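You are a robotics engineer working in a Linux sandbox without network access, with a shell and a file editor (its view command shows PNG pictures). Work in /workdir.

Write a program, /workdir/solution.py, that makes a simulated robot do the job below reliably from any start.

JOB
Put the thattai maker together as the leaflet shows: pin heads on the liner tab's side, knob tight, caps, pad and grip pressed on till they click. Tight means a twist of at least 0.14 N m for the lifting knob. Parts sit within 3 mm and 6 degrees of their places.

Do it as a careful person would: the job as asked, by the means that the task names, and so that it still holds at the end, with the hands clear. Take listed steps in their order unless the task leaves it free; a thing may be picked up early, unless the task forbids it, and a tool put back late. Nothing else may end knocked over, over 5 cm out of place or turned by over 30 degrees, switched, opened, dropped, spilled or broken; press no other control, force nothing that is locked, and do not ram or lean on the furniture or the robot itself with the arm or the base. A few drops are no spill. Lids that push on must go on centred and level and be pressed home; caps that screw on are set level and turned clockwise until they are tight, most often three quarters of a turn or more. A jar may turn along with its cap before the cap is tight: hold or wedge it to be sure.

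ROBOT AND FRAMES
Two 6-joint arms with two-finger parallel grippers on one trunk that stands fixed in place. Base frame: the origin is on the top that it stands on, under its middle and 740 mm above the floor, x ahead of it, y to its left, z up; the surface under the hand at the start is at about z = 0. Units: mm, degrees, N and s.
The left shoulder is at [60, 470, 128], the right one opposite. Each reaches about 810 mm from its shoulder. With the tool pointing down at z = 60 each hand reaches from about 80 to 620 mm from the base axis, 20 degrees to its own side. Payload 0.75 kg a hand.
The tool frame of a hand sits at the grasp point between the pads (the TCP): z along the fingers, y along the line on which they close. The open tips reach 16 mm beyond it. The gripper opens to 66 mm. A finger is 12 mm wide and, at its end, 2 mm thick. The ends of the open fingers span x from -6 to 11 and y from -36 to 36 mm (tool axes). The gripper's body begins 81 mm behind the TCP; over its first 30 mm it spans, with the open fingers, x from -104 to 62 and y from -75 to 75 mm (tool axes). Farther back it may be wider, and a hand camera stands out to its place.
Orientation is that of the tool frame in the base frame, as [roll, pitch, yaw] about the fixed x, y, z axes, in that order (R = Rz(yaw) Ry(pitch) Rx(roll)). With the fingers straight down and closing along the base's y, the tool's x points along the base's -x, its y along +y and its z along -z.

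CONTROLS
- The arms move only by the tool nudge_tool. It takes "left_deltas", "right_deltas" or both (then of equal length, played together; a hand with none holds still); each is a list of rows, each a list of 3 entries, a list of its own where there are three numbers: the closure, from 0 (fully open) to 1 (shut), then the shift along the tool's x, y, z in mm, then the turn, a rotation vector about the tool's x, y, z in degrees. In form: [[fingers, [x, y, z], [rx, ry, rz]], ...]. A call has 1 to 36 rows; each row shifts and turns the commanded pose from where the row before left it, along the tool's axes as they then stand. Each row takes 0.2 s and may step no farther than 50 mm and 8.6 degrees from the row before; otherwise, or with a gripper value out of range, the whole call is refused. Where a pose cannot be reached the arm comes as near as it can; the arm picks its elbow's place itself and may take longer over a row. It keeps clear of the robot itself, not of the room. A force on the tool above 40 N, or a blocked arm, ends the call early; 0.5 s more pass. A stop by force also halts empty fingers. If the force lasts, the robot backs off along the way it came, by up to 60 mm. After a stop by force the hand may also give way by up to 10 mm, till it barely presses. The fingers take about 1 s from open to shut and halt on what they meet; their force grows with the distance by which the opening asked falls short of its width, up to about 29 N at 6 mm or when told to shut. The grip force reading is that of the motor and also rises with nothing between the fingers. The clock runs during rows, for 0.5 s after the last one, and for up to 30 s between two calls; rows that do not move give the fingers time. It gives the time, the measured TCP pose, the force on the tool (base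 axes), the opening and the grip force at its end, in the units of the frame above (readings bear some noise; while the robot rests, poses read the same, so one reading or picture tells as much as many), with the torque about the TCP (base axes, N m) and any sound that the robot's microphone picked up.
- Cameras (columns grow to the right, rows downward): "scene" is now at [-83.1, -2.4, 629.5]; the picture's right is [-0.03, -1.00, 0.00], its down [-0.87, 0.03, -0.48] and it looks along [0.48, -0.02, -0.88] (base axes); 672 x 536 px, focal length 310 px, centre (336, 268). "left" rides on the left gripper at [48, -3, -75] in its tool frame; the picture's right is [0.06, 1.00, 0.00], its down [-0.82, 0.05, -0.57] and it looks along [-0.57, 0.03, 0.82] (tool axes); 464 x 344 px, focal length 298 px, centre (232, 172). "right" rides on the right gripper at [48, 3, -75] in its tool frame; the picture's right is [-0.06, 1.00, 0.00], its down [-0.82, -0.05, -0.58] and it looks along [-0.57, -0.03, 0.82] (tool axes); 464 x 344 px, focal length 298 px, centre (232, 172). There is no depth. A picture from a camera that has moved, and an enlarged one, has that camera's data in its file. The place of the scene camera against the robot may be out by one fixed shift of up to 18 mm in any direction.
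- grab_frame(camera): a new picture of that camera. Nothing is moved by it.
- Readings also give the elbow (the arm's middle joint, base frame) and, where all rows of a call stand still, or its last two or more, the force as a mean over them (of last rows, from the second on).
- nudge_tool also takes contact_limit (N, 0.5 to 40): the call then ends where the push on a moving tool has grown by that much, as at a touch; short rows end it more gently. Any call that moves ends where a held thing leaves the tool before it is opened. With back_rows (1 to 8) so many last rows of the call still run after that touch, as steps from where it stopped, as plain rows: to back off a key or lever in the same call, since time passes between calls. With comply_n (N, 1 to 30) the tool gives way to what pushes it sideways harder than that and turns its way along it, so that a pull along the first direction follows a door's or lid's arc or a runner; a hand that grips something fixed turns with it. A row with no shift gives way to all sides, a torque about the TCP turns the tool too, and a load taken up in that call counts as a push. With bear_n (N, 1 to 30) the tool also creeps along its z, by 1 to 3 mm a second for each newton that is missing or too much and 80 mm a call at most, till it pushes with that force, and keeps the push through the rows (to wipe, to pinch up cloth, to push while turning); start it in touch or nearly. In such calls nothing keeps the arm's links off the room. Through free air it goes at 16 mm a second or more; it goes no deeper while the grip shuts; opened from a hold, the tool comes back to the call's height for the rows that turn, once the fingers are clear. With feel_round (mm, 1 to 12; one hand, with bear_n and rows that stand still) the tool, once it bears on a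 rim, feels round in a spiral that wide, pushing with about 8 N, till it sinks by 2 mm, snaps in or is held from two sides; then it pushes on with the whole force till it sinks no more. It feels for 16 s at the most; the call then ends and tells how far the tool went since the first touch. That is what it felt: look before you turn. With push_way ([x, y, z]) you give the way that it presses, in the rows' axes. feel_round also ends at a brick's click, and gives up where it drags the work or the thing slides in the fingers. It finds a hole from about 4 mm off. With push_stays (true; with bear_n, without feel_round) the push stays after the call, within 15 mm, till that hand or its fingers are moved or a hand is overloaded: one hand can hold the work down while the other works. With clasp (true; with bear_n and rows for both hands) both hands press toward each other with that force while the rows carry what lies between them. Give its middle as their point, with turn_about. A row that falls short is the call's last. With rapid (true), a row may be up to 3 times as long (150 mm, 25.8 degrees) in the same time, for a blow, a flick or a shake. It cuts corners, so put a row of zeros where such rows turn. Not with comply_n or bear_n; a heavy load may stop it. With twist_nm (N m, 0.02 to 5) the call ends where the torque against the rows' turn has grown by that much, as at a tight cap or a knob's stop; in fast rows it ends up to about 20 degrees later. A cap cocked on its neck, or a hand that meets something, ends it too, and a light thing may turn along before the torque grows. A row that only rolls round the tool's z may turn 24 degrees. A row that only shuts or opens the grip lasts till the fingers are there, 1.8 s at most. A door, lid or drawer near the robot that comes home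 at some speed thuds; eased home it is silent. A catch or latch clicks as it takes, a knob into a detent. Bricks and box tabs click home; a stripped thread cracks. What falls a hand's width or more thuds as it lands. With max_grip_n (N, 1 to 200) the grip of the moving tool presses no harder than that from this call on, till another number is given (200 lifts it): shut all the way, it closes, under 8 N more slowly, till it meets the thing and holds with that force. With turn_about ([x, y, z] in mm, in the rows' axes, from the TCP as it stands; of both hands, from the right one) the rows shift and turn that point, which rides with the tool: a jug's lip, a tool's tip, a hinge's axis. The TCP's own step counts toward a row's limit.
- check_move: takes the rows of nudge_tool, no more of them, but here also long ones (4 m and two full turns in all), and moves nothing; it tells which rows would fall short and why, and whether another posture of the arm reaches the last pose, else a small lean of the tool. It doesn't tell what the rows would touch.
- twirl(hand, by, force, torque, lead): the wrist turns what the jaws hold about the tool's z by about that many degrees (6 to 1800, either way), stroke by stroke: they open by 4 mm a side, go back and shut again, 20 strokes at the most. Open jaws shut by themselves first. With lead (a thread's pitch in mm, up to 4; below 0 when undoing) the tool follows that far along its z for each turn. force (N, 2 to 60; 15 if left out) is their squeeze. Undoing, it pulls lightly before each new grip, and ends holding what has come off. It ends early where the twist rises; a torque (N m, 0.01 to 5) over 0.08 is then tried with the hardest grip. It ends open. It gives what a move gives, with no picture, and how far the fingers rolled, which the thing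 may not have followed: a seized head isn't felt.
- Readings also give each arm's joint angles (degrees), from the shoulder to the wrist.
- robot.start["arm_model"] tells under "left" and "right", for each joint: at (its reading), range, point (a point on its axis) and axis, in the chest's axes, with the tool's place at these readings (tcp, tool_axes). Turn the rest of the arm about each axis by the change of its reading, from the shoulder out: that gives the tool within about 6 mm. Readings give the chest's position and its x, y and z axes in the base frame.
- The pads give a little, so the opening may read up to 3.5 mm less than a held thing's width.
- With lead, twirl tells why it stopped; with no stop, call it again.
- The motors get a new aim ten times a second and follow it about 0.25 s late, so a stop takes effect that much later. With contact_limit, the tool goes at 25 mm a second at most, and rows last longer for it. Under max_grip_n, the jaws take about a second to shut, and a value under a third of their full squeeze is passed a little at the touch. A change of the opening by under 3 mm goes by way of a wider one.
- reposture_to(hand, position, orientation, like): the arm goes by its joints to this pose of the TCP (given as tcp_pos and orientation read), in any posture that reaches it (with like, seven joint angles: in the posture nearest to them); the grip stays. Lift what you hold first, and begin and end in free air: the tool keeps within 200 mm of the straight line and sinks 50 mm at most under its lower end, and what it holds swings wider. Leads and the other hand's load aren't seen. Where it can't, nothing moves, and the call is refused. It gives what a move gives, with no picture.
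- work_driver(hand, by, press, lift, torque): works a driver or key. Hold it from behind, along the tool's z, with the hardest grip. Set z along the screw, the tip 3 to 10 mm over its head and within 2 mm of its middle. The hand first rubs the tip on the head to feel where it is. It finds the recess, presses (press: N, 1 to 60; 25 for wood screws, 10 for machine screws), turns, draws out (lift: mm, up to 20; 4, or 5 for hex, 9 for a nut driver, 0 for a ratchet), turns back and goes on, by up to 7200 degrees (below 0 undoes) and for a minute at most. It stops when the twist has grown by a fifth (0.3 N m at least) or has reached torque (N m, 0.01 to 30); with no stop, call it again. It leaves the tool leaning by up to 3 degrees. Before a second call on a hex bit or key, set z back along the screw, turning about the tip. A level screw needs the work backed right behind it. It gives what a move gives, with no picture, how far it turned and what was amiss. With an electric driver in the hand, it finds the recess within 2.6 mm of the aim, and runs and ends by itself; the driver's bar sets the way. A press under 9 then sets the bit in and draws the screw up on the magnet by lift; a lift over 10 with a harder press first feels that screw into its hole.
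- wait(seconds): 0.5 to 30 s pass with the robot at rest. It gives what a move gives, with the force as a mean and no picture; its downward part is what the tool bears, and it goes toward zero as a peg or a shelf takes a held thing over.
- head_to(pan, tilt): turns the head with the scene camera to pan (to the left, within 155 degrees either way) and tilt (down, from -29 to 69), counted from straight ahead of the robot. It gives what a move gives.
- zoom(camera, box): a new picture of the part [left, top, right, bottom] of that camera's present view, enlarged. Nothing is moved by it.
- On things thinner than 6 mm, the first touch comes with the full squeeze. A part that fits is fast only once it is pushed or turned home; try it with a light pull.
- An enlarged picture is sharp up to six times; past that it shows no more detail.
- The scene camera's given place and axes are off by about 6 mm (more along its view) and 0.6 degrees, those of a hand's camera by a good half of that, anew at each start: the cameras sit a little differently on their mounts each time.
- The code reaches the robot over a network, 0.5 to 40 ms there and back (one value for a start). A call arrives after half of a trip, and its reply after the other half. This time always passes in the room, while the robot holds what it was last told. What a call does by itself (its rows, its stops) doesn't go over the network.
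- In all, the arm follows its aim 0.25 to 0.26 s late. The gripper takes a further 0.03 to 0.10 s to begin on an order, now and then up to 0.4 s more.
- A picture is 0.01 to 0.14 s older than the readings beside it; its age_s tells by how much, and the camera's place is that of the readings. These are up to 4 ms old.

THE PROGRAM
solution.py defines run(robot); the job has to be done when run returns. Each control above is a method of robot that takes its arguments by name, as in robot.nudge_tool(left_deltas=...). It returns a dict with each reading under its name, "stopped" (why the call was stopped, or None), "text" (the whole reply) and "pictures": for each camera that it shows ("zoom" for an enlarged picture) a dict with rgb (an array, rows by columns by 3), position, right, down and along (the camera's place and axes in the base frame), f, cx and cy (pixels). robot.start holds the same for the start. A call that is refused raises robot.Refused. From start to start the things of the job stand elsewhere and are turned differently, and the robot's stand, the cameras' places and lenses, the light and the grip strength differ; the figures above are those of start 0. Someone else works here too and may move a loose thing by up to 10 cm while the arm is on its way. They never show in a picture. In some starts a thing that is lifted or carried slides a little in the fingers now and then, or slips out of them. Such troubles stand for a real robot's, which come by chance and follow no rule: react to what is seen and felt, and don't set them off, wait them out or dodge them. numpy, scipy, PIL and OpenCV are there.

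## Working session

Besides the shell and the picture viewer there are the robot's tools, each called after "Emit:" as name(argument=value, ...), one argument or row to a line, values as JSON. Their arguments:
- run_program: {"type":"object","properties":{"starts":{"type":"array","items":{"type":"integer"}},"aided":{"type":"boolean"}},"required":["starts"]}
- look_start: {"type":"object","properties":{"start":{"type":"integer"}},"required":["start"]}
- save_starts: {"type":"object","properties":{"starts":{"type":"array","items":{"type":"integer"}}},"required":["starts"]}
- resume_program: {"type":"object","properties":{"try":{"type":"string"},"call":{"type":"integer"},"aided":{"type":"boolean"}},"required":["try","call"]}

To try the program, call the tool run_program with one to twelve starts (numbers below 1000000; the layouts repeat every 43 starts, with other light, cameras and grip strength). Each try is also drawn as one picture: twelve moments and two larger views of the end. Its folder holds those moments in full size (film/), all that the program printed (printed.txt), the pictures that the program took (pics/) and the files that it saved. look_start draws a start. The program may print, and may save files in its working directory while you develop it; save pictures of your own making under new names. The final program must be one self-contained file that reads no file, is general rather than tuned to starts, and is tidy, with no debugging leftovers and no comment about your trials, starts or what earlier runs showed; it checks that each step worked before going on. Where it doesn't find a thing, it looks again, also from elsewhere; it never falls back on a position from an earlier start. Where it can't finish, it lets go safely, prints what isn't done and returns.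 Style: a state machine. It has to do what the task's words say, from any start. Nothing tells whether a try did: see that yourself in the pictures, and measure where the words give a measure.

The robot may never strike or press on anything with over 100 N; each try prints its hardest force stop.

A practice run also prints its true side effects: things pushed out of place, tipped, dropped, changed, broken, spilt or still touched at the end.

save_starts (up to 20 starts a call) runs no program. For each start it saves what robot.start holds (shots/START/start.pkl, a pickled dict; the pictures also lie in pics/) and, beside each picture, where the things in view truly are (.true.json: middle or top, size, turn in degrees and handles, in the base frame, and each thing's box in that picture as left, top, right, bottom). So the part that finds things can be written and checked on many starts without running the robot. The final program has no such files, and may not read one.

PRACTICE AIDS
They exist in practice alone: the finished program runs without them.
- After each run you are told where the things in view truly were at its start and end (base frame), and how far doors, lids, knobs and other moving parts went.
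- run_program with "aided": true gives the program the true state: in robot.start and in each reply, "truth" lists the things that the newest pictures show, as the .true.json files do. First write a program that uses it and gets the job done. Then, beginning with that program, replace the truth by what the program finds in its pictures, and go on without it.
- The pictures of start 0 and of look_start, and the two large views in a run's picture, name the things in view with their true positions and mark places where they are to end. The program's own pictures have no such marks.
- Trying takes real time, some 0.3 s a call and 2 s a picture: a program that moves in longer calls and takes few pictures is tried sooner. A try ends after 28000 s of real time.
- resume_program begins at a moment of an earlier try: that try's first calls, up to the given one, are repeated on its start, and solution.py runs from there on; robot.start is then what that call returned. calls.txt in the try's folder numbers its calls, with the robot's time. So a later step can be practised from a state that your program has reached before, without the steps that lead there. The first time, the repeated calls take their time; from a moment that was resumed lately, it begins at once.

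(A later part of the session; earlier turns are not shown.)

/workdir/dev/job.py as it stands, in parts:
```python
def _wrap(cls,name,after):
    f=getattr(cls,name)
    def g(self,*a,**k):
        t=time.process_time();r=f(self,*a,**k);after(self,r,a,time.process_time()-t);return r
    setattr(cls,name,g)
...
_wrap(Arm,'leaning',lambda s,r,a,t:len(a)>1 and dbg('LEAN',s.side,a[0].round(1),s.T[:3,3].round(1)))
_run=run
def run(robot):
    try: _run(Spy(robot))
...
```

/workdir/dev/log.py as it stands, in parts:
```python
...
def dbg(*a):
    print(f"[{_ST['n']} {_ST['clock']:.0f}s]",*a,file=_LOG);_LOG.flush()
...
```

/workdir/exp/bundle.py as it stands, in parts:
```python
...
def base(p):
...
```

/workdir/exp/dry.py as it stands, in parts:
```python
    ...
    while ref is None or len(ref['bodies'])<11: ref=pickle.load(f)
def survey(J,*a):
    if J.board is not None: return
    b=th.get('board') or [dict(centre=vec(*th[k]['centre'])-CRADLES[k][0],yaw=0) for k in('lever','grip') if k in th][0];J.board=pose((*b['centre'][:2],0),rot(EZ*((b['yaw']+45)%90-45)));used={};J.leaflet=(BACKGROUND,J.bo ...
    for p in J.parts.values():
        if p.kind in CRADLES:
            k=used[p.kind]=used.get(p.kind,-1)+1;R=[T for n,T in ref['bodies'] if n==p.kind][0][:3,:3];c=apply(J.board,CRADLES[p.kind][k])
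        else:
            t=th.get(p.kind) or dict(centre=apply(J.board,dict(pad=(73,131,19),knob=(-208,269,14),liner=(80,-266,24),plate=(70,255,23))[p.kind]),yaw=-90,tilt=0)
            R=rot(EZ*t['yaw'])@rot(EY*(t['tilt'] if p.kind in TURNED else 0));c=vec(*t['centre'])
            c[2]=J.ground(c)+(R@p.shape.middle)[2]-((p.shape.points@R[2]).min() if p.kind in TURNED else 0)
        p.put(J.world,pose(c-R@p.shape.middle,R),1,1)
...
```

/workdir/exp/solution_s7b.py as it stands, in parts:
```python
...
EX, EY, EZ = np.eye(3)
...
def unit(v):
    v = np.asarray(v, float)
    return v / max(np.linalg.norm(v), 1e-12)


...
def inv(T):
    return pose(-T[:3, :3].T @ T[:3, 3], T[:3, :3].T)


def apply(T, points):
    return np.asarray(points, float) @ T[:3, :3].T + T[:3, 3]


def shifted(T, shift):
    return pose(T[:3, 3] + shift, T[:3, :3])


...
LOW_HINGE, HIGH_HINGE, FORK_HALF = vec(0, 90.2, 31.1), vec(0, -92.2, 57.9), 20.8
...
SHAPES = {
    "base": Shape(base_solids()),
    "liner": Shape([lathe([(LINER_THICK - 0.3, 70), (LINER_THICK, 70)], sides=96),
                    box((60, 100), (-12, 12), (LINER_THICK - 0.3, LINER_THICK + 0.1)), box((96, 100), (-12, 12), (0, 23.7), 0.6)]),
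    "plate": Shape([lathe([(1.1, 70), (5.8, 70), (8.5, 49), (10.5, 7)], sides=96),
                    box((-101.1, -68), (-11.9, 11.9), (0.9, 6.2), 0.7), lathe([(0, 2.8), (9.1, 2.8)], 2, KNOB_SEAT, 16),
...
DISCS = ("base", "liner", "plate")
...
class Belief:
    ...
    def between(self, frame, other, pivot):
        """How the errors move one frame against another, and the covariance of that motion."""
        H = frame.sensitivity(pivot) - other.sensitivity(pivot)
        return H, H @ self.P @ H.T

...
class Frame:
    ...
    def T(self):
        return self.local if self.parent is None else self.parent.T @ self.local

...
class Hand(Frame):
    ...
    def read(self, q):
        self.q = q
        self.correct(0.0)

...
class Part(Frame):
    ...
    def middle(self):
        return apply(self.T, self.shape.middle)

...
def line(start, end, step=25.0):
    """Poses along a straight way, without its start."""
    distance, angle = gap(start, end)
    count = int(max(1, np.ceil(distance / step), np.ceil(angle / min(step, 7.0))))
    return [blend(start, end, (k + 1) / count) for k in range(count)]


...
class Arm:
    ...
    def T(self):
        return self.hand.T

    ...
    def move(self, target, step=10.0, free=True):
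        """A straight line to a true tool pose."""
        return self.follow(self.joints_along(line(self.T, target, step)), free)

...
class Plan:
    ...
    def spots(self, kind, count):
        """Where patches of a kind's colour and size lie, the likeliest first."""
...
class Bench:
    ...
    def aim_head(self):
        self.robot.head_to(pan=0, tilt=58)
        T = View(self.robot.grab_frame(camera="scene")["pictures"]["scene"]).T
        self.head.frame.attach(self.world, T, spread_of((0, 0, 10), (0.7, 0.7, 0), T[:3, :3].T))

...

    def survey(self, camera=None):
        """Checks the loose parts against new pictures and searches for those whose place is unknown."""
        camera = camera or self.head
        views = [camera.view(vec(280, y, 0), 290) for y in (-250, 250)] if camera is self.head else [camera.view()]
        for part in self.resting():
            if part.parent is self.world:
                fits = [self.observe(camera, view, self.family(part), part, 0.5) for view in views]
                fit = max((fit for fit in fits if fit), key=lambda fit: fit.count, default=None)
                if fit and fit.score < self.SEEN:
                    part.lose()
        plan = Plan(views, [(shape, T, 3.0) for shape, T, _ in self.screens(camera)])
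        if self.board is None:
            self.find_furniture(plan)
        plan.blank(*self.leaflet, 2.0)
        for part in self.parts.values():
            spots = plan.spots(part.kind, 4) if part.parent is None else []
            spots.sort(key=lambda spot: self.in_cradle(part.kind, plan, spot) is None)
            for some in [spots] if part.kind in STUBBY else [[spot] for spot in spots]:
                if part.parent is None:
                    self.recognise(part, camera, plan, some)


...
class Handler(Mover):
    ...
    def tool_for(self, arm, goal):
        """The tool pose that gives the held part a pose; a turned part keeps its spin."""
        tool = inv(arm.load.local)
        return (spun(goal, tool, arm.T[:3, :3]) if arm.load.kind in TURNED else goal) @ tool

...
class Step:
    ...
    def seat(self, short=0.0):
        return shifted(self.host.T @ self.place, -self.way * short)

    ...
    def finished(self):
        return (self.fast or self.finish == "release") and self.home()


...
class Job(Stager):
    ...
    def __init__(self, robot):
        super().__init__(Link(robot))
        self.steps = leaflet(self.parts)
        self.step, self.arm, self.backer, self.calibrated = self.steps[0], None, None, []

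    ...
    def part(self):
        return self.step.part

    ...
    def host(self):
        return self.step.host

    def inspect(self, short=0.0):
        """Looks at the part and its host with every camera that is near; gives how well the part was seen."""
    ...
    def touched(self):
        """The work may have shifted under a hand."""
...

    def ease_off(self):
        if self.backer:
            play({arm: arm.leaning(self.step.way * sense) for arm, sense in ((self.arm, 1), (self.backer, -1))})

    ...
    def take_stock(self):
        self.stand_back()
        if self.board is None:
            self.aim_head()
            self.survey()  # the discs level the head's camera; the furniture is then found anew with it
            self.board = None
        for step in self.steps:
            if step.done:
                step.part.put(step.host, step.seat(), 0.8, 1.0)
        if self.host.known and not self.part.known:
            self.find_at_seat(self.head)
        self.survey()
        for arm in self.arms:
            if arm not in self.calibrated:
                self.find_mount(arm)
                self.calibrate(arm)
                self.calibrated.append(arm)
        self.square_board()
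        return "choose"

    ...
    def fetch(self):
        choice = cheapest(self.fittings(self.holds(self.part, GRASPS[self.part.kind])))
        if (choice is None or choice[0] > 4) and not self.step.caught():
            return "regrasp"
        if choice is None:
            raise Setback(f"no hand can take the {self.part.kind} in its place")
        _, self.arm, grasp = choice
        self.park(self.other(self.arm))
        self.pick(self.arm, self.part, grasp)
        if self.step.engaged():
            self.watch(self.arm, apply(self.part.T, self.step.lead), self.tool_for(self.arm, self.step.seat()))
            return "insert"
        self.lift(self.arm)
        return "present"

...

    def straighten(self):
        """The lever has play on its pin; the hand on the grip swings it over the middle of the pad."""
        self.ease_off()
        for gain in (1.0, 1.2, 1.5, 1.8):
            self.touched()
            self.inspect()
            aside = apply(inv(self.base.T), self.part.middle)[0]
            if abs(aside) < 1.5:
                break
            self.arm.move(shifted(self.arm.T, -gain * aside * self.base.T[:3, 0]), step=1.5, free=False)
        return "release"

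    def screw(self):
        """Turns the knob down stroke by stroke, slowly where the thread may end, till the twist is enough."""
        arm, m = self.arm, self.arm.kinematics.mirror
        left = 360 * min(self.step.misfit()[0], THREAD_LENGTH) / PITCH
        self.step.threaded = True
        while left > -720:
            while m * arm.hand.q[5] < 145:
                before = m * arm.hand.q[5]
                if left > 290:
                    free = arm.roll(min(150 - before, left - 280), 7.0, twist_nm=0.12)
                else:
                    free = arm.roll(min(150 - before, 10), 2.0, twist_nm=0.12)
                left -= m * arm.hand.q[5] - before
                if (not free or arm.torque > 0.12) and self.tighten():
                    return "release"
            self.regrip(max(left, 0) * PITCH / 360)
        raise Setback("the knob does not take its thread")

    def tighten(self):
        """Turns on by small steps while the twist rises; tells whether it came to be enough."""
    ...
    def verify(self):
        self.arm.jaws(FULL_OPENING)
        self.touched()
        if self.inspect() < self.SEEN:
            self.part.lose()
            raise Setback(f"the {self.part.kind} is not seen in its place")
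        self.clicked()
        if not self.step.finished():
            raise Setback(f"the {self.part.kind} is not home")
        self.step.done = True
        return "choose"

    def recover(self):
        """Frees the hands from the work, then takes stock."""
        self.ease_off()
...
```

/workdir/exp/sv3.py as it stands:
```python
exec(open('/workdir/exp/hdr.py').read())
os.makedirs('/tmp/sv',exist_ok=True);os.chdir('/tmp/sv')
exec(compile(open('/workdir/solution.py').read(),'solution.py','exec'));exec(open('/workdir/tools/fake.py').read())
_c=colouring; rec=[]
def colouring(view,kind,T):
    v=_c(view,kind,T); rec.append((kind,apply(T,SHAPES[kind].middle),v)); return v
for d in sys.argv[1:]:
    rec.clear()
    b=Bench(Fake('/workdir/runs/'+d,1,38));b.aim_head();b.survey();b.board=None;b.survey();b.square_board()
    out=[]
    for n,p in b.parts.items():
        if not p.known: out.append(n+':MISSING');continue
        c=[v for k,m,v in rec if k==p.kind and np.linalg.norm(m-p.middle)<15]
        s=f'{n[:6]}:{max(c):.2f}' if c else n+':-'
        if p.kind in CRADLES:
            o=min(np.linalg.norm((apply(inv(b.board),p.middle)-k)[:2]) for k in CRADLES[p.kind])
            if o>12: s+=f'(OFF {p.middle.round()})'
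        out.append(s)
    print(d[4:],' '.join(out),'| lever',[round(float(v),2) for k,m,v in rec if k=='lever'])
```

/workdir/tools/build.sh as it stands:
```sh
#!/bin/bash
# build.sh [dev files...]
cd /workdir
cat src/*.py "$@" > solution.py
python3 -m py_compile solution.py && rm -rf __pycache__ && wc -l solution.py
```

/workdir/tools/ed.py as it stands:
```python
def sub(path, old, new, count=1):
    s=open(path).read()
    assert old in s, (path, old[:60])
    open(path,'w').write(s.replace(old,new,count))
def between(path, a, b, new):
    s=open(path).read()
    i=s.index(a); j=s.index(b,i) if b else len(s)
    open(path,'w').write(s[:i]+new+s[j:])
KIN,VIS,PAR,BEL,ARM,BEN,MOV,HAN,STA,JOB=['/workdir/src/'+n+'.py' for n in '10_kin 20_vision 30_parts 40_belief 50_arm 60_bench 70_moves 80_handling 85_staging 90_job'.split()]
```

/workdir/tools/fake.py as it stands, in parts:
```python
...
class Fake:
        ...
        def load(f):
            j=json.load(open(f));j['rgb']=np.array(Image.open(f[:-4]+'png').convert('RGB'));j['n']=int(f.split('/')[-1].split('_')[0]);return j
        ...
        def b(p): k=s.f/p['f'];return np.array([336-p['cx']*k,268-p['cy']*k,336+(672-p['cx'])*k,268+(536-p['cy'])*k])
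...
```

```bash
cd /workdir && cat > /tmp/e.py <<'E'
exec(open('/workdir/tools/ed.py').read())
sub(BEN,"    def survey(self, camera=None):","    def survey(self, camera=None, kinds=tuple(SHAPES)):")
sub(BEN,"plan.spots(part.kind, 4) if part.parent is None else []","plan.spots(part.kind, 4) if part.parent is None and part.kind in kinds else []")
sub(JOB,"self.survey()  # the discs level the head's camera; the furniture is then found anew with it","self.survey(kinds=DISCS)  # they level the head's camera, with which the board is then found anew")
sub('/workdir/exp/dry.py',"def survey(J,*a):","def survey(J,*a,**k):")
sub('/workdir/exp/sv3.py',"b.aim_head();b.survey();","b.aim_head();b.survey(kinds=DISCS);")
E
python3 /tmp/e.py; tools/build.sh dev/log.py dev/job.py; python3 exp/dry.py 3; ls runs | grep -E '^04[02]' | xargs -P2 -n8 python3 exp/sv3.py 2>&1 | grep -E 'OFF|MISS|Error|Trace|350' | cut -c1-250; tools/build.sh; cp src/* exp/src_s7b/; cp solution.py exp/solution_s7b.py
```

```text
2297 solution.py
3 1076s cpu20 slid2 laid1 OK
start350 base:- liner:0.90 plate:0.83 lever:0.60 grip:0.95 low pi:0.58 high p:0.63 low ca:0.91 high c:0.91 pad:0.91 knob:0.85 | lever [0.6]
2201 solution.py
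```

Emit:
run_program(
  starts=[374,375,376,377,378,379,380,381,382,383,384,385],
)

```text
start 374: the program ran to its end; ended at 1430 s after 820 calls; force stops 0; side effects: none; picture: runs/043_start374/film.png
truly, at the start (base frame, mm): hinged base middle [417.0, -13.0, 47.0], turned -170.0 degrees; liner disc middle [434.0, -295.0, 24.0], turned -89.0 degrees; top plate middle [396.0, 330.0, 23.0], turned 70.0 degrees; lever arm middle [304.0, -273.0, 32.0], turned -179.0 degrees; hinge pin middle [233.0, -225.0, 32.0], turned 91.0 degrees; hinge pin middle [235.0, -335.0, 32.0], turned 91.0 degrees; pressure pad middle [216.0, 27.0, 19.0], turned -165.0 degrees; lifting knob middle [132.0, 248.0, 14.0], turned 8.0 degrees; hand grip middle [224.0, 202.0, 34.0], turned -89.0 degrees; pin cap middle [271.0, 86.0, 32.0], turned -89.0 degrees; pin cap middle [216.0, 85.0, 32.0], turned -89.0 degrees; teal parts board middle [349.0, -31.0, 16.0], turned -89.0 degrees; thattai maker leaflet middle [650.0, 6.0, 133.0], turned -95.0 degrees
truly, at the end (base frame, mm): hinged base middle [308.0, -43.0, 47.0], turned -92.0 degrees; liner disc middle [309.0, -59.0, 44.0], turned -92.0 degrees; top plate middle [325.0, -27.0, 45.0], turned -93.0 degrees; lever arm middle [298.0, -43.0, 69.0], turned -92.0 degrees; hinge pin middle [217.0, -42.0, 69.0], turned -176.0 degrees; hinge pin middle [399.0, -48.0, 43.0], turned -99.0 degrees; pressure pad middle [294.0, -41.0, 55.0], turned -31.0 degrees; lifting knob middle [314.0, 46.0, 55.0], turned -145.0 degrees; hand grip middle [370.0, -46.0, 69.0], turned 87.0 degrees; pin cap middle [400.0, -16.0, 43.0], turned -2.0 degrees; pin cap middle [218.0, -10.0, 69.0], turned 179.0 degrees;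 checked cloth middle [649.0, -349.0, 16.0], its own corners [[683.0, -314.0, 1.0], [625.0, -250.0, 3.0], [592.0, -419.0, 7.0], [747.0, -433.0, 1.0]], 29% lying open
The thattai maker is put together.

start 375: the program ran to its end; ended at 1305 s after 777 calls; force stops 0; side effects: none; picture: runs/043_start375/film.png
truly, at the start (base frame, mm): hinged base middle [371.0, 32.0, 47.0], turned -92.0 degrees; liner disc middle [434.0, -242.0, 24.0], turned 85.0 degrees; top plate middle [428.0, 286.0, 23.0], turned -92.0 degrees; lever arm middle [296.0, -207.0, 32.0], turned 178.0 degrees; hinge pin middle [227.0, -155.0, 32.0], turned 88.0 degrees; hinge pin middle [224.0, -265.0, 32.0], turned 88.0 degrees; pressure pad middle [210.0, 433.0, 7.0], turned -135.0 degrees; lifting knob middle [331.0, 145.0, 26.0], turned 73.0 degrees; hand grip middle [238.0, 271.0, 34.0], turned -92.0 degrees; pin cap middle [280.0, 153.0, 32.0], turned -92.0 degrees; pin cap middle [225.0, 155.0, 32.0], turned -92.0 degrees; checked cloth middle [649.0, -349.0, 16.0], its own corners [[683.0, -314.0, 1.0], [625.0, -250.0, 3.0], [592.0, -419.0, 7.0], [747.0, -433.0, 1.0]], 29% lying open
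truly, at the end (base frame, mm): hinged base middle [299.0, 3.0, 47.0], turned -87.0 degrees; liner disc middle [301.0, -13.0, 44.0], turned -87.0 degrees; top plate middle [314.0, 20.0, 45.0], turned -89.0 degrees; lever arm middle [288.0, 3.0, 69.0], turned -87.0 degrees; hinge pin middle [208.0, -3.0, 69.0], turned -170.0 degrees; hinge pin middle [390.0, 5.0, 43.0], turned -95.0 degrees; pressure pad middle [284.0, 4.0, 55.0], turned 118.0 degrees; lifting knob middle [297.0, 93.0, 55.0], turned -56.0 degrees; hand grip middle [360.0, 6.0, 69.0], turned 10.0 degrees; pin cap middle [206.0, 29.0, 69.0], turned 3.0 degrees; pin cap middle [388.0, 37.0, 43.0], turned 3.0 degrees; checked cloth middle [649.0, -349.0, 16.0], its own corners [[683.0, -314.0, 1.0], [625.0, -250.0, 3.0], [592.0, -419.0, 7.0], [747.0, -433.0, 1.0]], 29% lying open
The thattai maker is put together.

start 376: the program ran to its end; ended at 1428 s after 955 calls; force stops 0; side effects: none; picture: runs/043_start376/film.png
truly, at the start (base frame, mm): hinged base middle [322.0, 107.0, 47.0], turned -8.0 degrees; liner disc middle [332.0, -275.0, 24.0], turned -59.0 degrees; top plate middle [320.0, 373.0, 23.0], turned 131.0 degrees; lever arm middle [205.0, -211.0, 32.0], turned -180.0 degrees; hinge pin middle [135.0, -161.0, 32.0], turned 90.0 degrees; hinge pin middle [135.0, -271.0, 32.0], turned 90.0 degrees; pressure pad middle [52.0, 79.0, 7.0], turned 150.0 degrees; lifting knob middle [68.0, 277.0, 14.0], turned -15.0 degrees; hand grip middle [135.0, 266.0, 34.0], turned -90.0 degrees; pin cap middle [180.0, 149.0, 32.0], turned -90.0 degrees; pin cap middle [125.0, 149.0, 32.0], turned -90.0 degrees; checked cloth middle [549.0, -349.0, 16.0], its own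 corners [[583.0, -314.0, 1.0], [525.0, -250.0, 3.0], [492.0, -419.0, 7.0], [647.0, -433.0, 1.0]], 29% lying open
truly, at the end (base frame, mm): hinged base middle [256.0, 47.0, 47.0], turned -87.0 degrees; liner disc middle [257.0, 31.0, 44.0], turned -87.0 degrees; top plate middle [270.0, 64.0, 45.0], turned -88.0 degrees; lever arm middle [245.0, 48.0, 69.0], turned -87.0 degrees; hinge pin middle [165.0, 41.0, 69.0], turned -177.0 degrees; hinge pin middle [346.0, 50.0, 43.0], turned -45.0 degrees; pressure pad middle [241.0, 48.0, 55.0], turned 105.0 degrees; lifting knob middle [253.0, 136.0, 55.0], turned -116.0 degrees; hand grip middle [317.0, 51.0, 69.0], turned 92.0 degrees; pin cap middle [163.0, 74.0, 69.0], turned 11.0 degrees; pin cap middle [345.0, 82.0, 43.0], turned 3.0 degrees; checked cloth middle [549.0, -349.0, 16.0], its own corners [[583.0, -314.0, 1.0], [525.0, -250.0, 3.0], [492.0, -419.0, 7.0], [647.0, -433.0, 1.0]], 29% lying open
liner: the right arm was held up
The thattai maker is put together.

start 377: the program ran to its end; ended at 1192 s after 649 calls; force stops 0; side effects: none; picture: runs/043_start377/film.png
truly, at the start (base frame, mm): hinged base middle [285.0, -2.0, 47.0], turned -85.0 degrees; liner disc middle [375.0, -277.0, 24.0], turned 9.0 degrees; top plate middle [387.0, 223.0, 23.0], turned -3.0 degrees; lever arm middle [258.0, -245.0, 32.0], turned -180.0 degrees; hinge pin middle [188.0, -195.0, 32.0], turned 90.0 degrees; hinge pin middle [188.0, -305.0, 32.0], turned 90.0 degrees; pressure pad middle [195.0, 366.0, 19.0], turned -123.0 degrees; lifting knob middle [240.0, 304.0, 26.0], turned -176.0 degrees; hand grip middle [186.0, 232.0, 34.0], turned -90.0 degrees; pin cap middle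 [231.0, 115.0, 32.0], turned -90.0 degrees; pin cap middle [176.0, 115.0, 32.0], turned -90.0 degrees; checked cloth middle [599.0, -399.0, 16.0], its own corners [[633.0, -364.0, 1.0], [575.0, -300.0, 3.0], [542.0, -469.0, 7.0], [697.0, -483.0, 1.0]], 29% lying open; teal parts board middle [307.0, -4.0, 16.0], turned -90.0 degrees; thattai maker leaflet middle [614.0, 47.0, 133.0], turned -92.0 degrees
truly, at the end (base frame, mm): hinged base middle [284.0, 1.0, 47.0], turned -85.0 degrees; liner disc middle [287.0, -15.0, 44.0], turned -85.0 degrees; top plate middle [298.0, 19.0, 45.0], turned -87.0 degrees; lever arm middle [274.0, -1.0, 69.0], turned -86.0 degrees; hinge pin middle [193.0, -9.0, 69.0], turned -171.0 degrees; hinge pin middle [375.0, 7.0, 43.0], turned -175.0 degrees; pressure pad middle [270.0, 2.0, 55.0], turned 69.0 degrees; lifting knob middle [279.0, 91.0, 55.0], turned 40.0 degrees; hand grip middle [346.0, 5.0, 69.0], turned 90.0 degrees; pin cap middle [190.0, 23.0, 69.0], turned 6.0 degrees; pin cap middle [372.0, 39.0, 43.0], turned 5.0 degrees; checked cloth middle [599.0, -399.0, 16.0], its own corners [[633.0, -364.0, 1.0], [575.0, -300.0, 3.0], [542.0, -469.0, 7.0], [697.0, -483.0, 1.0]], 29% lying open
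The thattai maker is put together.

start 378: the program ran to its end; ended at 1348 s after 804 calls; force stops 0; side effects: none; picture: runs/043_start378/film.png
truly, at the start (base frame, mm): hinged base middle [324.0, -20.0, 47.0], turned -90.0 degrees; liner disc middle [379.0, -368.0, 24.0], turned 68.0 degrees; top plate middle [388.0, 195.0, 23.0], turned -5.0 degrees; lever arm middle [255.0, -261.0, 32.0], turned 180.0 degrees; hinge pin middle [185.0, -211.0, 32.0], turned 90.0 degrees; hinge pin middle [185.0, -321.0, 32.0], turned 90.0 degrees; pressure pad middle [96.0, 302.0, 7.0], turned -65.0 degrees; lifting knob middle [149.0, 289.0, 26.0], turned -5.0 degrees; hand grip middle [185.0, 216.0, 34.0], turned -90.0 degrees; pin cap middle [230.0, 99.0, 32.0], turned -90.0 degrees; pin cap middle [175.0, 99.0, 32.0], turned -90.0 degrees; teal parts board middle [305.0, -20.0, 16.0], turned -90.0 degrees; thattai maker leaflet middle [624.0, -44.0, 133.0], turned -90.0 degrees
truly, at the end (base frame, mm): hinged base middle [303.0, -7.0, 47.0], turned -91.0 degrees; liner disc middle [305.0, -23.0, 44.0], turned -90.0 degrees; top plate middle [319.0, 10.0, 45.0], turned -92.0 degrees; lever arm middle [293.0, -7.0, 69.0], turned -91.0 degrees; hinge pin middle [212.0, -8.0, 69.0], turned -162.0 degrees; hinge pin middle [394.0, -10.0, 43.0], turned -94.0 degrees; pressure pad middle [289.0, -4.0, 55.0], turned -155.0 degrees; lifting knob middle [307.0, 83.0, 55.0], turned -9.0 degrees; hand grip middle [365.0, -8.0, 69.0], turned 88.0 degrees; pin cap middle [212.0, 24.0, 69.0], turned -180.0 degrees; pin cap middle [395.0, 22.0, 43.0], turned 0.0 degrees; checked cloth middle [599.0, -399.0, 16.0], its own corners [[633.0, -364.0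, 1.0], [575.0, -300.0, 3.0], [542.0, -469.0, 7.0], [697.0, -483.0, 1.0]], 29% lying open
The thattai maker is put together.

start 379: the program ran to its end; ended at 1570 s after 1379 calls; force stops 0; side effects: none; picture: runs/043_start379/film.png
truly, at the start (base frame, mm): hinged base middle [204.0, -24.0, 47.0], turned -85.0 degrees; liner disc middle [375.0, -326.0, 24.0], turned -99.0 degrees; top plate middle [372.0, 299.0, 23.0], turned -3.0 degrees; lever arm middle [255.0, -261.0, 32.0], turned 180.0 degrees; hinge pin middle [185.0, -211.0, 32.0], turned 90.0 degrees; hinge pin middle [185.0, -321.0, 32.0], turned 90.0 degrees; pressure pad middle [99.0, 155.0, 7.0], turned -147.0 degrees; lifting knob middle [102.0, 290.0, 14.0], turned 150.0 degrees; hand grip middle [185.0, 216.0, 34.0], turned -90.0 degrees; pin cap middle [230.0, 99.0, 32.0], turned -90.0 degrees; pin cap middle [175.0, 99.0, 32.0], turned -90.0 degrees; teal parts board middle [305.0, -20.0, 16.0], turned -90.0 degrees; thattai maker leaflet middle [609.0, 1.0, 133.0], turned -86.0 degrees
truly, at the end (base frame, mm): hinged base middle [286.0, -9.0, 47.0], turned -90.0 degrees; liner disc middle [287.0, -25.0, 44.0], turned -90.0 degrees; top plate middle [301.0, 7.0, 45.0], turned -91.0 degrees; lever arm middle [275.0, -8.0, 69.0], turned -90.0 degrees; hinge pin middle [376.0, -12.0, 43.0], turned -53.0 degrees; hinge pin middle [195.0, -11.0, 69.0], turned 176.0 degrees; pressure pad middle [271.0, -8.0, 55.0], turned 2.0 degrees; lifting knob middle [288.0, 80.0, 55.0], turned -1.0 degrees; hand grip middle [347.0, -8.0, 69.0], turned -84.0 degrees; pin cap middle [195.0, 21.0, 69.0], turned 2.0 degrees; pin cap middle [376.0, 20.0, 43.0], turned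 -1.0 degrees; checked cloth middle [599.0, -399.0, 16.0], its own corners [[633.0, -364.0, 1.0], [575.0, -300.0, 3.0], [542.0, -469.0, 7.0], [697.0, -483.0, 1.0]], 29% lying open
liner: the right hand does not hold the liner
pad: the pad is not where it was
The thattai maker is put together.

start 380: the program ran to its end; ended at 1305 s after 758 calls; force stops 0; side effects: none; picture: runs/043_start380/film.png
truly, at the start (base frame, mm): hinged base middle [226.0, -3.0, 47.0], turned 96.0 degrees; liner disc middle [429.0, -247.0, 24.0], turned -89.0 degrees; top plate middle [440.0, 356.0, 23.0], turned 172.0 degrees; lever arm middle [298.0, -225.0, 32.0], turned -179.0 degrees; hinge pin middle [227.0, -177.0, 32.0], turned 91.0 degrees; hinge pin middle [229.0, -287.0, 32.0], turned 91.0 degrees; pressure pad middle [221.0, 448.0, 7.0], turned 3.0 degrees; lifting knob middle [287.0, 408.0, 14.0], turned 38.0 degrees; hand grip middle [218.0, 250.0, 34.0], turned -89.0 degrees; pin cap middle [266.0, 134.0, 32.0], turned -89.0 degrees; pin cap middle [211.0, 133.0, 32.0], turned -89.0 degrees; checked cloth middle [649.0, -349.0, 16.0], its own corners [[683.0, -314.0, 1.0], [625.0, -250.0, 3.0], [592.0, -419.0, 7.0], [747.0, -433.0, 1.0]], 29% lying open
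truly, at the end (base frame, mm): hinged base middle [301.0, -2.0, 47.0], turned -90.0 degrees; liner disc middle [302.0, -18.0, 44.0], turned -89.0 degrees; top plate middle [316.0, 15.0, 45.0], turned -91.0 degrees; lever arm middle [290.0, -2.0, 69.0], turned -90.0 degrees; hinge pin middle [210.0, -4.0, 69.0], turned -2.0 degrees; hinge pin middle [392.0, -5.0, 43.0], turned -97.0 degrees; pressure pad middle [286.0, 0.0, 55.0], turned -166.0 degrees; lifting knob middle [304.0, 87.0, 55.0], turned -95.0 degrees; hand grip middle [363.0, -2.0, 69.0], turned 89.0 degrees; pin cap middle [210.0, 28.0, 69.0], turned 0.0 degrees; pin cap middle [392.0, 27.0, 43.0], turned 0.0 degrees; checked cloth middle [649.0, -349.0, 16.0], its own corners [[683.0, -314.0, 1.0], [625.0, -250.0, 3.0], [592.0, -419.0, 7.0], [747.0, -433.0, 1.0]], 29% lying open
The thattai maker is put together.

start 381: the program ran to its end; ended at 1384 s after 846 calls; force stops 0; side effects: none; picture: runs/043_start381/film.png
truly, at the start (base frame, mm): hinged base middle [318.0, -35.0, 47.0], turned -92.0 degrees; liner disc middle [377.0, -356.0, 24.0], turned -82.0 degrees; top plate middle [363.0, 296.0, 23.0], turned -45.0 degrees; lever arm middle [241.0, -274.0, 32.0], turned 178.0 degrees; hinge pin middle [173.0, -221.0, 32.0], turned 88.0 degrees; hinge pin middle [169.0, -331.0, 32.0], turned 88.0 degrees; pressure pad middle [118.0, -7.0, 7.0], turned 28.0 degrees; lifting knob middle [419.0, 93.0, 26.0], turned 69.0 degrees; hand grip middle [187.0, 205.0, 34.0], turned -92.0 degrees; pin cap middle [228.0, 87.0, 32.0], turned -92.0 degrees; pin cap middle [173.0, 89.0, 32.0], turned -92.0 degrees; teal parts board middle [299.0, -35.0, 16.0], turned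 -92.0 degrees; thattai maker leaflet middle [614.0, 56.0, 133.0], turned -87.0 degrees
truly, at the end (base frame, mm): hinged base middle [317.0, -32.0, 47.0], turned -91.0 degrees; liner disc middle [318.0, -48.0, 44.0], turned -90.0 degrees; top plate middle [333.0, -16.0, 45.0], turned -92.0 degrees; lever arm middle [307.0, -31.0, 69.0], turned -90.0 degrees; hinge pin middle [226.0, -33.0, 69.0], turned -165.0 degrees; hinge pin middle [408.0, -36.0, 43.0], turned 179.0 degrees; pressure pad middle [303.0, -30.0, 55.0], turned -121.0 degrees; lifting knob middle [321.0, 57.0, 55.0], turned -39.0 degrees; hand grip middle [379.0, -31.0, 69.0], turned 89.0 degrees; pin cap middle [226.0, -1.0, 69.0], turned -1.0 degrees; pin cap middle [409.0, -4.0, 43.0], turned -1.0 degrees; checked cloth middle [599.0, -399.0, 16.0], its own corners [[633.0, -364.0, 1.0], [575.0, -300.0, 3.0], [542.0, -469.0, 7.0], [697.0, -483.0, 1.0]], 29% lying open
lever: the lever does not go in
The thattai maker is put together.

start 382: the program ran to its end; ended at 1400 s after 816 calls; force stops 0; side effects: none; picture: runs/043_start382/film.png
truly, at the start (base frame, mm): hinged base middle [371.0, -47.0, 47.0], turned 95.0 degrees; liner disc middle [376.0, -249.0, 24.0], turned 88.0 degrees; top plate middle [369.0, 214.0, 23.0], turned 80.0 degrees; lever arm middle [260.0, -241.0, 32.0], turned -179.0 degrees; hinge pin middle [190.0, -192.0, 32.0], turned 91.0 degrees; hinge pin middle [191.0, -302.0, 32.0], turned 91.0 degrees; pressure pad middle [239.0, 191.0, 19.0], turned -12.0 degrees; lifting knob middle [263.0, 78.0, 26.0], turned -32.0 degrees; hand grip middle [182.0, 235.0, 34.0], turned -89.0 degrees; pin cap middle [229.0, 119.0, 32.0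], turned -89.0 degrees; pin cap middle [174.0, 118.0, 32.0], turned -89.0 degrees; teal parts board middle [306.0, 1.0, 16.0], turned -89.0 degrees; thattai maker leaflet middle [615.0, -37.0, 133.0], turned -89.0 degrees
truly, at the end (base frame, mm): hinged base middle [292.0, -12.0, 47.0], turned -87.0 degrees; liner disc middle [294.0, -27.0, 44.0], turned -86.0 degrees; top plate middle [307.0, 5.0, 45.0], turned -88.0 degrees; lever arm middle [282.0, -14.0, 69.0], turned -88.0 degrees; hinge pin middle [383.0, -9.0, 43.0], turned -75.0 degrees; hinge pin middle [201.0, -20.0, 70.0], turned -176.0 degrees; pressure pad middle [278.0, -11.0, 55.0], turned -41.0 degrees; lifting knob middle [290.0, 77.0, 55.0], turned -68.0 degrees; hand grip middle [354.0, -12.0, 69.0], turned 92.0 degrees; pin cap middle [199.0, 12.0, 70.0], turned -174.0 degrees; pin cap middle [381.0, 23.0, 43.0], turned 4.0 degrees; checked cloth middle [599.0, -399.0, 16.0], its own corners [[633.0, -364.0, 1.0], [575.0, -300.0, 3.0], [542.0, -469.0, 7.0], [697.0, -483.0, 1.0]], 29% lying open
The thattai maker is put together.

start 383: the program ran to its end; ended at 1340 s after 767 calls; force stops 0; side effects: none; picture: runs/043_start383/film.png
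truly, at the start (base frame, mm): hinged base middle [368.0, -41.0, 47.0], turned -84.0 degrees; liner disc middle [385.0, -285.0, 24.0], turned -90.0 degrees; top plate middle [375.0, 236.0, 23.0], turned -90.0 degrees; lever arm middle [255.0, -261.0, 32.0], turned -180.0 degrees; hinge pin middle [185.0, -211.0, 32.0], turned 90.0 degrees; hinge pin middle [185.0, -321.0, 32.0], turned 90.0 degrees; pressure pad middle [125.0, 358.0, 7.0], turned 20.0 degrees; lifting knob middle [111.0, 51.0, 14.0], turned 20.0 degrees; hand grip middle [185.0, 216.0, 34.0], turned -90.0 degrees; pin cap middle [230.0, 99.0, 32.0], turned -90.0 degrees; pin cap middle [175.0, 99.0, 32.0], turned -90.0 degrees; teal parts board middle [305.0, -20.0, 16.0], turned -90.0 degrees; thattai maker leaflet middle [613.0, 7.0, 133.0], turned -91.0 degrees
truly, at the end (base frame, mm): hinged base middle [302.0, -10.0, 47.0], turned -89.0 degrees; liner disc middle [303.0, -26.0, 44.0], turned -89.0 degrees; top plate middle [317.0, 6.0, 45.0], turned -90.0 degrees; lever arm middle [292.0, -11.0, 69.0], turned -89.0 degrees; hinge pin middle [211.0, -14.0, 69.0], turned -20.0 degrees; hinge pin middle [393.0, -11.0, 43.0], turned -91.0 degrees; pressure pad middle [288.0, -9.0, 55.0], turned -111.0 degrees; lifting knob middle [302.0, 79.0, 55.0], turned -163.0 degrees; hand grip middle [364.0, -10.0, 69.0], turned -77.0 degrees; pin cap middle [392.0, 21.0, 43.0], turned 1.0 degrees; pin cap middle [210.0, 18.0, 69.0], turned -178.0 degrees; checked cloth middle [599.0, -399.0, 16.0], its own corners [[633.0, -364.0, 1.0], [575.0, -300.0, 3.0], [542.0, -469.0, 7.0], [697.0, -483.0, 1.0]], 29% lying open
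high pin: the right hand does not hold the pin
The thattai maker is put together.

start 384: the program ran to its end; ended at 1292 s after 746 calls; force stops 0; side effects: none; picture: runs/043_start384/film.png
truly, at the start (base frame, mm): hinged base middle [366.0, -75.0, 47.0], turned -88.0 degrees; liner disc middle [370.0, -299.0, 24.0], turned -91.0 degrees; top plate middle [372.0, 222.0, 23.0], turned -91.0 degrees; lever arm middle [240.0, -272.0, 32.0], turned 179.0 degrees; hinge pin middle [172.0, -220.0, 32.0], turned 89.0 degrees; hinge pin middle [169.0, -330.0, 32.0], turned 89.0 degrees; pressure pad middle [433.0, 89.0, 19.0], turned 62.0 degrees; lifting knob middle [163.0, 3.0, 26.0], turned -16.0 degrees; hand grip middle [182.0, 207.0, 34.0], turned -91.0 degrees; pin cap middle [224.0, 89.0, 32.0], turned -91.0 degrees; pin cap middle [169.0, 90.0, 32.0], turned -91.0 degrees; teal parts board middle [296.0, -32.0, 16.0], turned -91.0 degrees; thattai maker leaflet middle [610.0, -8.0, 133.0], turned -87.0 degrees
truly, at the end (base frame, mm): hinged base middle [302.0, -18.0, 47.0], turned -92.0 degrees; liner disc middle [303.0, -34.0, 44.0], turned -92.0 degrees; top plate middle [318.0, -2.0, 45.0], turned -93.0 degrees; lever arm middle [292.0, -18.0, 69.0], turned -92.0 degrees; hinge pin middle [211.0, -17.0, 69.0], turned 179.0 degrees; hinge pin middle [393.0, -23.0, 43.0], turned -88.0 degrees; pressure pad middle [288.0, -16.0, 55.0], turned -165.0 degrees; lifting knob middle [307.0, 71.0, 55.0], turned -92.0 degrees; hand grip middle [364.0, -21.0, 69.0], turned -35.0 degrees; pin cap middle [212.0, 15.0, 69.0], turned 179.0 degrees; pin cap middle [394.0, 9.0, 43.0], turned -2.0 degrees; checked cloth middle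 [599.0, -399.0, 16.0], its own corners [[633.0, -364.0, 1.0], [575.0, -300.0, 3.0], [542.0, -469.0, 7.0], [697.0, -483.0, 1.0]], 29% lying open
The thattai maker is put together.

start 385: the program ran to its end; ended at 1300 s after 1170 calls; force stops 0; side effects: none; picture: runs/043_start385/film.png
truly, at the start (base frame, mm): hinged base middle [269.0, -15.0, 47.0], turned -90.0 degrees; liner disc middle [328.0, -357.0, 24.0], turned 180.0 degrees; top plate middle [346.0, 311.0, 23.0], turned 169.0 degrees; lever arm middle [198.0, -256.0, 32.0], turned 180.0 degrees; hinge pin middle [129.0, -205.0, 32.0], turned 90.0 degrees; hinge pin middle [128.0, -315.0, 32.0], turned 90.0 degrees; pressure pad middle [101.0, 24.0, 19.0], turned 153.0 degrees; lifting knob middle [164.0, 384.0, 14.0], turned -62.0 degrees; hand grip middle [131.0, 222.0, 34.0], turned -90.0 degrees; pin cap middle [176.0, 105.0, 32.0], turned -90.0 degrees; pin cap middle [121.0, 105.0, 32.0], turned -90.0 degrees; teal parts board middle [250.0, -15.0, 16.0], turned -90.0 degrees; thattai maker leaflet middle [568.0, -51.0, 133.0], turned -91.0 degrees
truly, at the end (base frame, mm): hinged base middle [269.0, -15.0, 47.0], turned -90.0 degrees; liner disc middle [270.0, -30.0, 44.0], turned -90.0 degrees; top plate middle [284.0, 2.0, 45.0], turned -92.0 degrees; lever arm middle [259.0, -16.0, 69.0], turned -91.0 degrees; hinge pin middle [178.0, -16.0, 69.0], turned -180.0 degrees; hinge pin middle [360.0, -17.0, 43.0], turned 180.0 degrees; pressure pad middle [254.0, -13.0, 55.0], turned 169.0 degrees; lifting knob middle [272.0, 75.0, 55.0], turned -57.0 degrees; hand grip middle [331.0, -17.0, 69.0], turned -11.0 degrees; pin cap middle [178.0, 16.0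, 69.0], turned 0.0 degrees; pin cap middle [360.0, 15.0, 43.0], turned 180.0 degrees; checked cloth middle [549.0, -399.0, 16.0], its own corners [[583.0, -364.0, 1.0], [525.0, -300.0, 3.0], [492.0, -469.0, 7.0], [647.0, -483.0, 1.0]], 29% lying open
The thattai maker is put together.
```

```bash
cd /workdir; cmp solution.py exp/solution_s7b.py && echo same
```

```text
same
```

View /workdir/runs/043_start376/film.png

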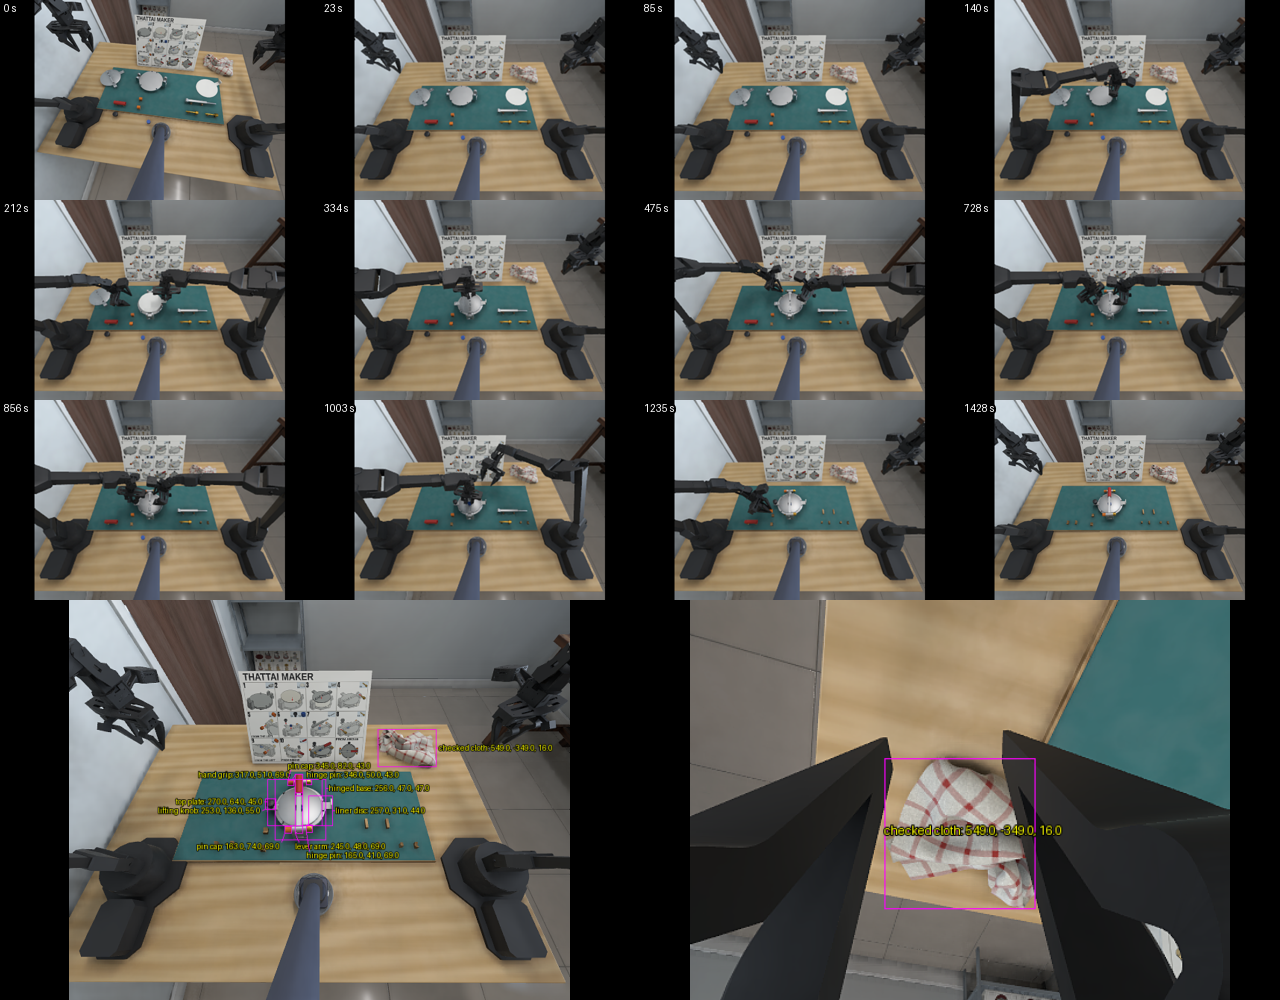

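```bash
cd /workdir; python3 - <<'E'
import glob,numpy as np
from PIL import Image,ImageDraw
ims=[]
for d in sorted(glob.glob('/workdir/runs/043_*')):
    f=sorted(glob.glob(d+'/pics/*_zoom.png'),key=lambda f:int(f.split('/')[-1].split('_')[0]))
    im=Image.open(f[-1]).convert('RGB').resize((336,268));ImageDraw.Draw(im).text((3,3),d[-3:]+' '+f[-1].split('/')[-1],fill='yellow');ims.append(np.array(im))
Image.fromarray(np.vstack([np.hstack(ims[k:k+4]) for k in(0,4,8)])).save('/workdir/pics/ends043.png')
E
tail -3 runs/043_start376/calls.txt | cut -c1-200; grep -ci "snap\|heard" runs/043_start376/calls.txt; ls runs/043_start376/film
```

```text
953 1426.7 s zoom
954 1427.2 s zoom
955 1427.6 s zoom
0
00_0s.png
01_23s.png
02_85s.png
03_140s.png
04_212s.png
05_334s.png
06_475s.png
07_728s.png
08_856s.png
09_1003s.png
10_1235s.png
11_1428s.png
```

View /workdir/pics/ends043.png

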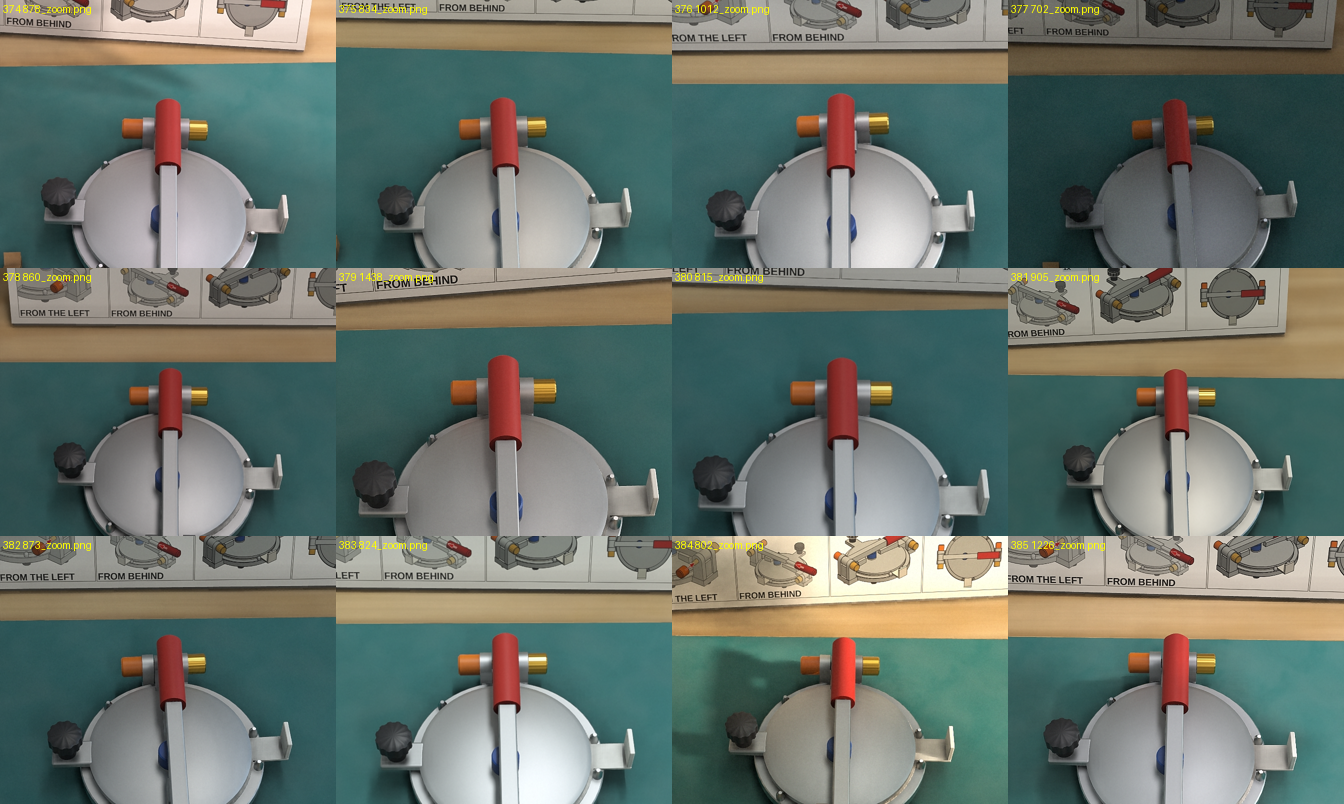

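```bash
cd /workdir && python3 - <<'E'
import numpy as np,glob,json
from PIL import Image,ImageDraw
# yaw, base, liner, plate, lever, high pin, low pin, pad, knob, grip, high cap, low cap
D={374:(-92,308,-43,309,-59,325,-27,298,-43,217,-42,399,-48,294,-41,314,46,370,-46,218,-10,400,-16),
375:(-87,299,3,301,-13,314,20,288,3,208,-3,390,5,284,4,297,93,360,6,206,29,388,37),
376:(-87,256,47,257,31,270,64,245,48,165,41,346,50,241,48,253,136,317,51,163,74,345,82),
377:(-85,284,1,287,-15,298,19,274,-1,193,-9,375,7,270,2,279,91,346,5,190,23,372,39),
378:(-91,303,-7,305,-23,319,10,293,-7,212,-8,394,-10,289,-4,307,83,365,-8,212,24,395,22),
379:(-90,286,-9,287,-25,301,7,275,-8,195,-11,376,-12,271,-8,288,80,347,-8,195,21,376,20),
380:(-90,301,-2,302,-18,316,15,290,-2,210,-4,392,-5,286,0,304,87,363,-2,210,28,392,27),
381:(-91,317,-32,318,-48,333,-16,307,-31,226,-33,408,-36,303,-30,321,57,379,-31,226,-1,409,-4),
382:(-87,292,-12,294,-27,307,5,282,-14,201,-20,383,-9,278,-11,290,77,354,-12,199,12,381,23),
383:(-89,302,-10,303,-26,317,6,292,-11,211,-14,393,-11,288,-9,302,79,364,-10,210,18,392,21),
384:(-92,302,-18,303,-34,318,-2,292,-18,211,-17,393,-23,288,-16,307,71,364,-21,212,15,394,9),
385:(-90,269,-15,270,-30,284,2,259,-16,178,-16,360,-17,254,-13,272,75,331,-17,178,16,360,15)}
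names='liner plate lever hpin lpin pad knob grip hcap lcap'.split();A=[]
for k,d in D.items():
    a=np.radians(d[0]+90);P=np.array(d[1:],float).reshape(-1,2);A.append((P[1:]-P[0])@np.array([[np.cos(a),-np.sin(a)],[np.sin(a),np.cos(a)]]))
A=np.array(A);nom=np.median(A,0);nom[[2,5,7],1]=0;nom[6]=(.6,88.1);nom[1]-=(.3,1.5)
print({n:round(float(v),1) for n,v in zip(names,np.linalg.norm(A-nom,axis=2).max(0))})
ims=[]
for s in(376,379,383):
    L=[]
    for f in sorted(glob.glob(f'runs/043_start{s}/pics/*_zoom.json'),key=lambda f:int(f.split('/')[-1].split('_')[0])):
        if 'true' in f: continue
        j=json.load(open(f))
        if j['position'][2]>550 and 560<j['f']<720: L.append((int(f.split('/')[-1].split('_')[0]),round(j['cx'])))
    print(s,[n for n,c in L if c<336])
E
```

```text
{'liner': 1.1, 'plate': 2.4, 'lever': 1.8, 'hpin': 1.2, 'lpin': 1.4, 'pad': 2.8, 'knob': 3.1, 'grip': 3.2, 'hcap': 1.9, 'lcap': 1.5}
376 [6, 13, 72, 98]
379 [7, 14, 104, 126, 1115]
383 [8, 15, 79, 629]
```

```bash
cd /workdir && cat > /tmp/e.py <<'E'
exec(open('/workdir/tools/ed.py').read())
between(JOB,"    def straighten(self","    def screw(self",'''    def straighten(self):
        """The plate and the lever have play on their pins; the hand on the knob or the grip swings them to the middle."""
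        arm, shortfall = self.arm, np.zeros(3)
        self.ease_off()
        for _ in range(5):
            self.touched()
            self.inspect()
            skew = self.skew()
            if np.linalg.norm(skew) < 1.1:
                break
            target = shifted(arm.T, skew + unit(skew) * np.clip(0.8 * shortfall @ unit(skew), 0, 4))
            arm.move(target, step=1.5, free=False)
            shortfall = (target - arm.T)[:3, 3]
        return "release"

''')
sub(JOB,'''and self.tighten():
                    return "release"''','''and self.tighten():
                    return "straighten"''')
sub(JOB,'''    def ease_off(self):''','''    def skew(self):
        """The shift of the knob or the grip that would swing its host onto the base's middle line."""
        hinge, mark = (LOW_HINGE, self.host.T[:3, 3]) if self.part.kind == "knob" else (HIGH_HINGE, self.part.middle)
        (aside, along, _), radius = apply(inv(self.base.T), [mark, self.part.middle]) - hinge
        return self.base.T[:3, :3] @ np.cross(EZ * aside / along, radius)

    def ease_off(self):''')
sub(JOB,'''self.tool_for(self.arm, self.step.seat()))
            return "insert"''','''self.tool_for(self.arm, self.step.seat()))
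            return "straighten" if self.step.finished() and self.part.kind == "grip" else "insert"''')
sub(JOB,'''is not home")
        self.step.done = True
''','''is not home")
        if self.part.kind == "grip" and np.linalg.norm(self.skew()) > 2.0 and self.retouches < 2:
            self.retouches += 1
            return "fetch"
        self.step.done = True
''')
sub(JOB,"self.step, self.arm, self.backer, self.calibrated = self.steps[0], None, None, []","self.step, self.arm, self.backer, self.calibrated, self.retouches = self.steps[0], None, None, [], 0")
sub('/workdir/dev/job.py',"_run=run\n","_wrap(Job,'skew',lambda s,r,a,t:dbg('SKEW',s.step.name,r.round(1)))\n_run=run\n")
E
python3 /tmp/e.py; tools/build.sh dev/log.py dev/job.py; sed -i 's/np.linalg.norm(self.skew()) > 2.0 and self.retouches < 2/np.linalg.norm(self.skew()) >= 2.0 * bool(self.retouches) and self.retouches < 2/' solution.py; python3 exp/dry.py 22; grep -c "===== straighten" runs/dry22/log.txt
```

```text
2310 solution.py
22 1037s cpu14 slid1 laid0 OK
3
```

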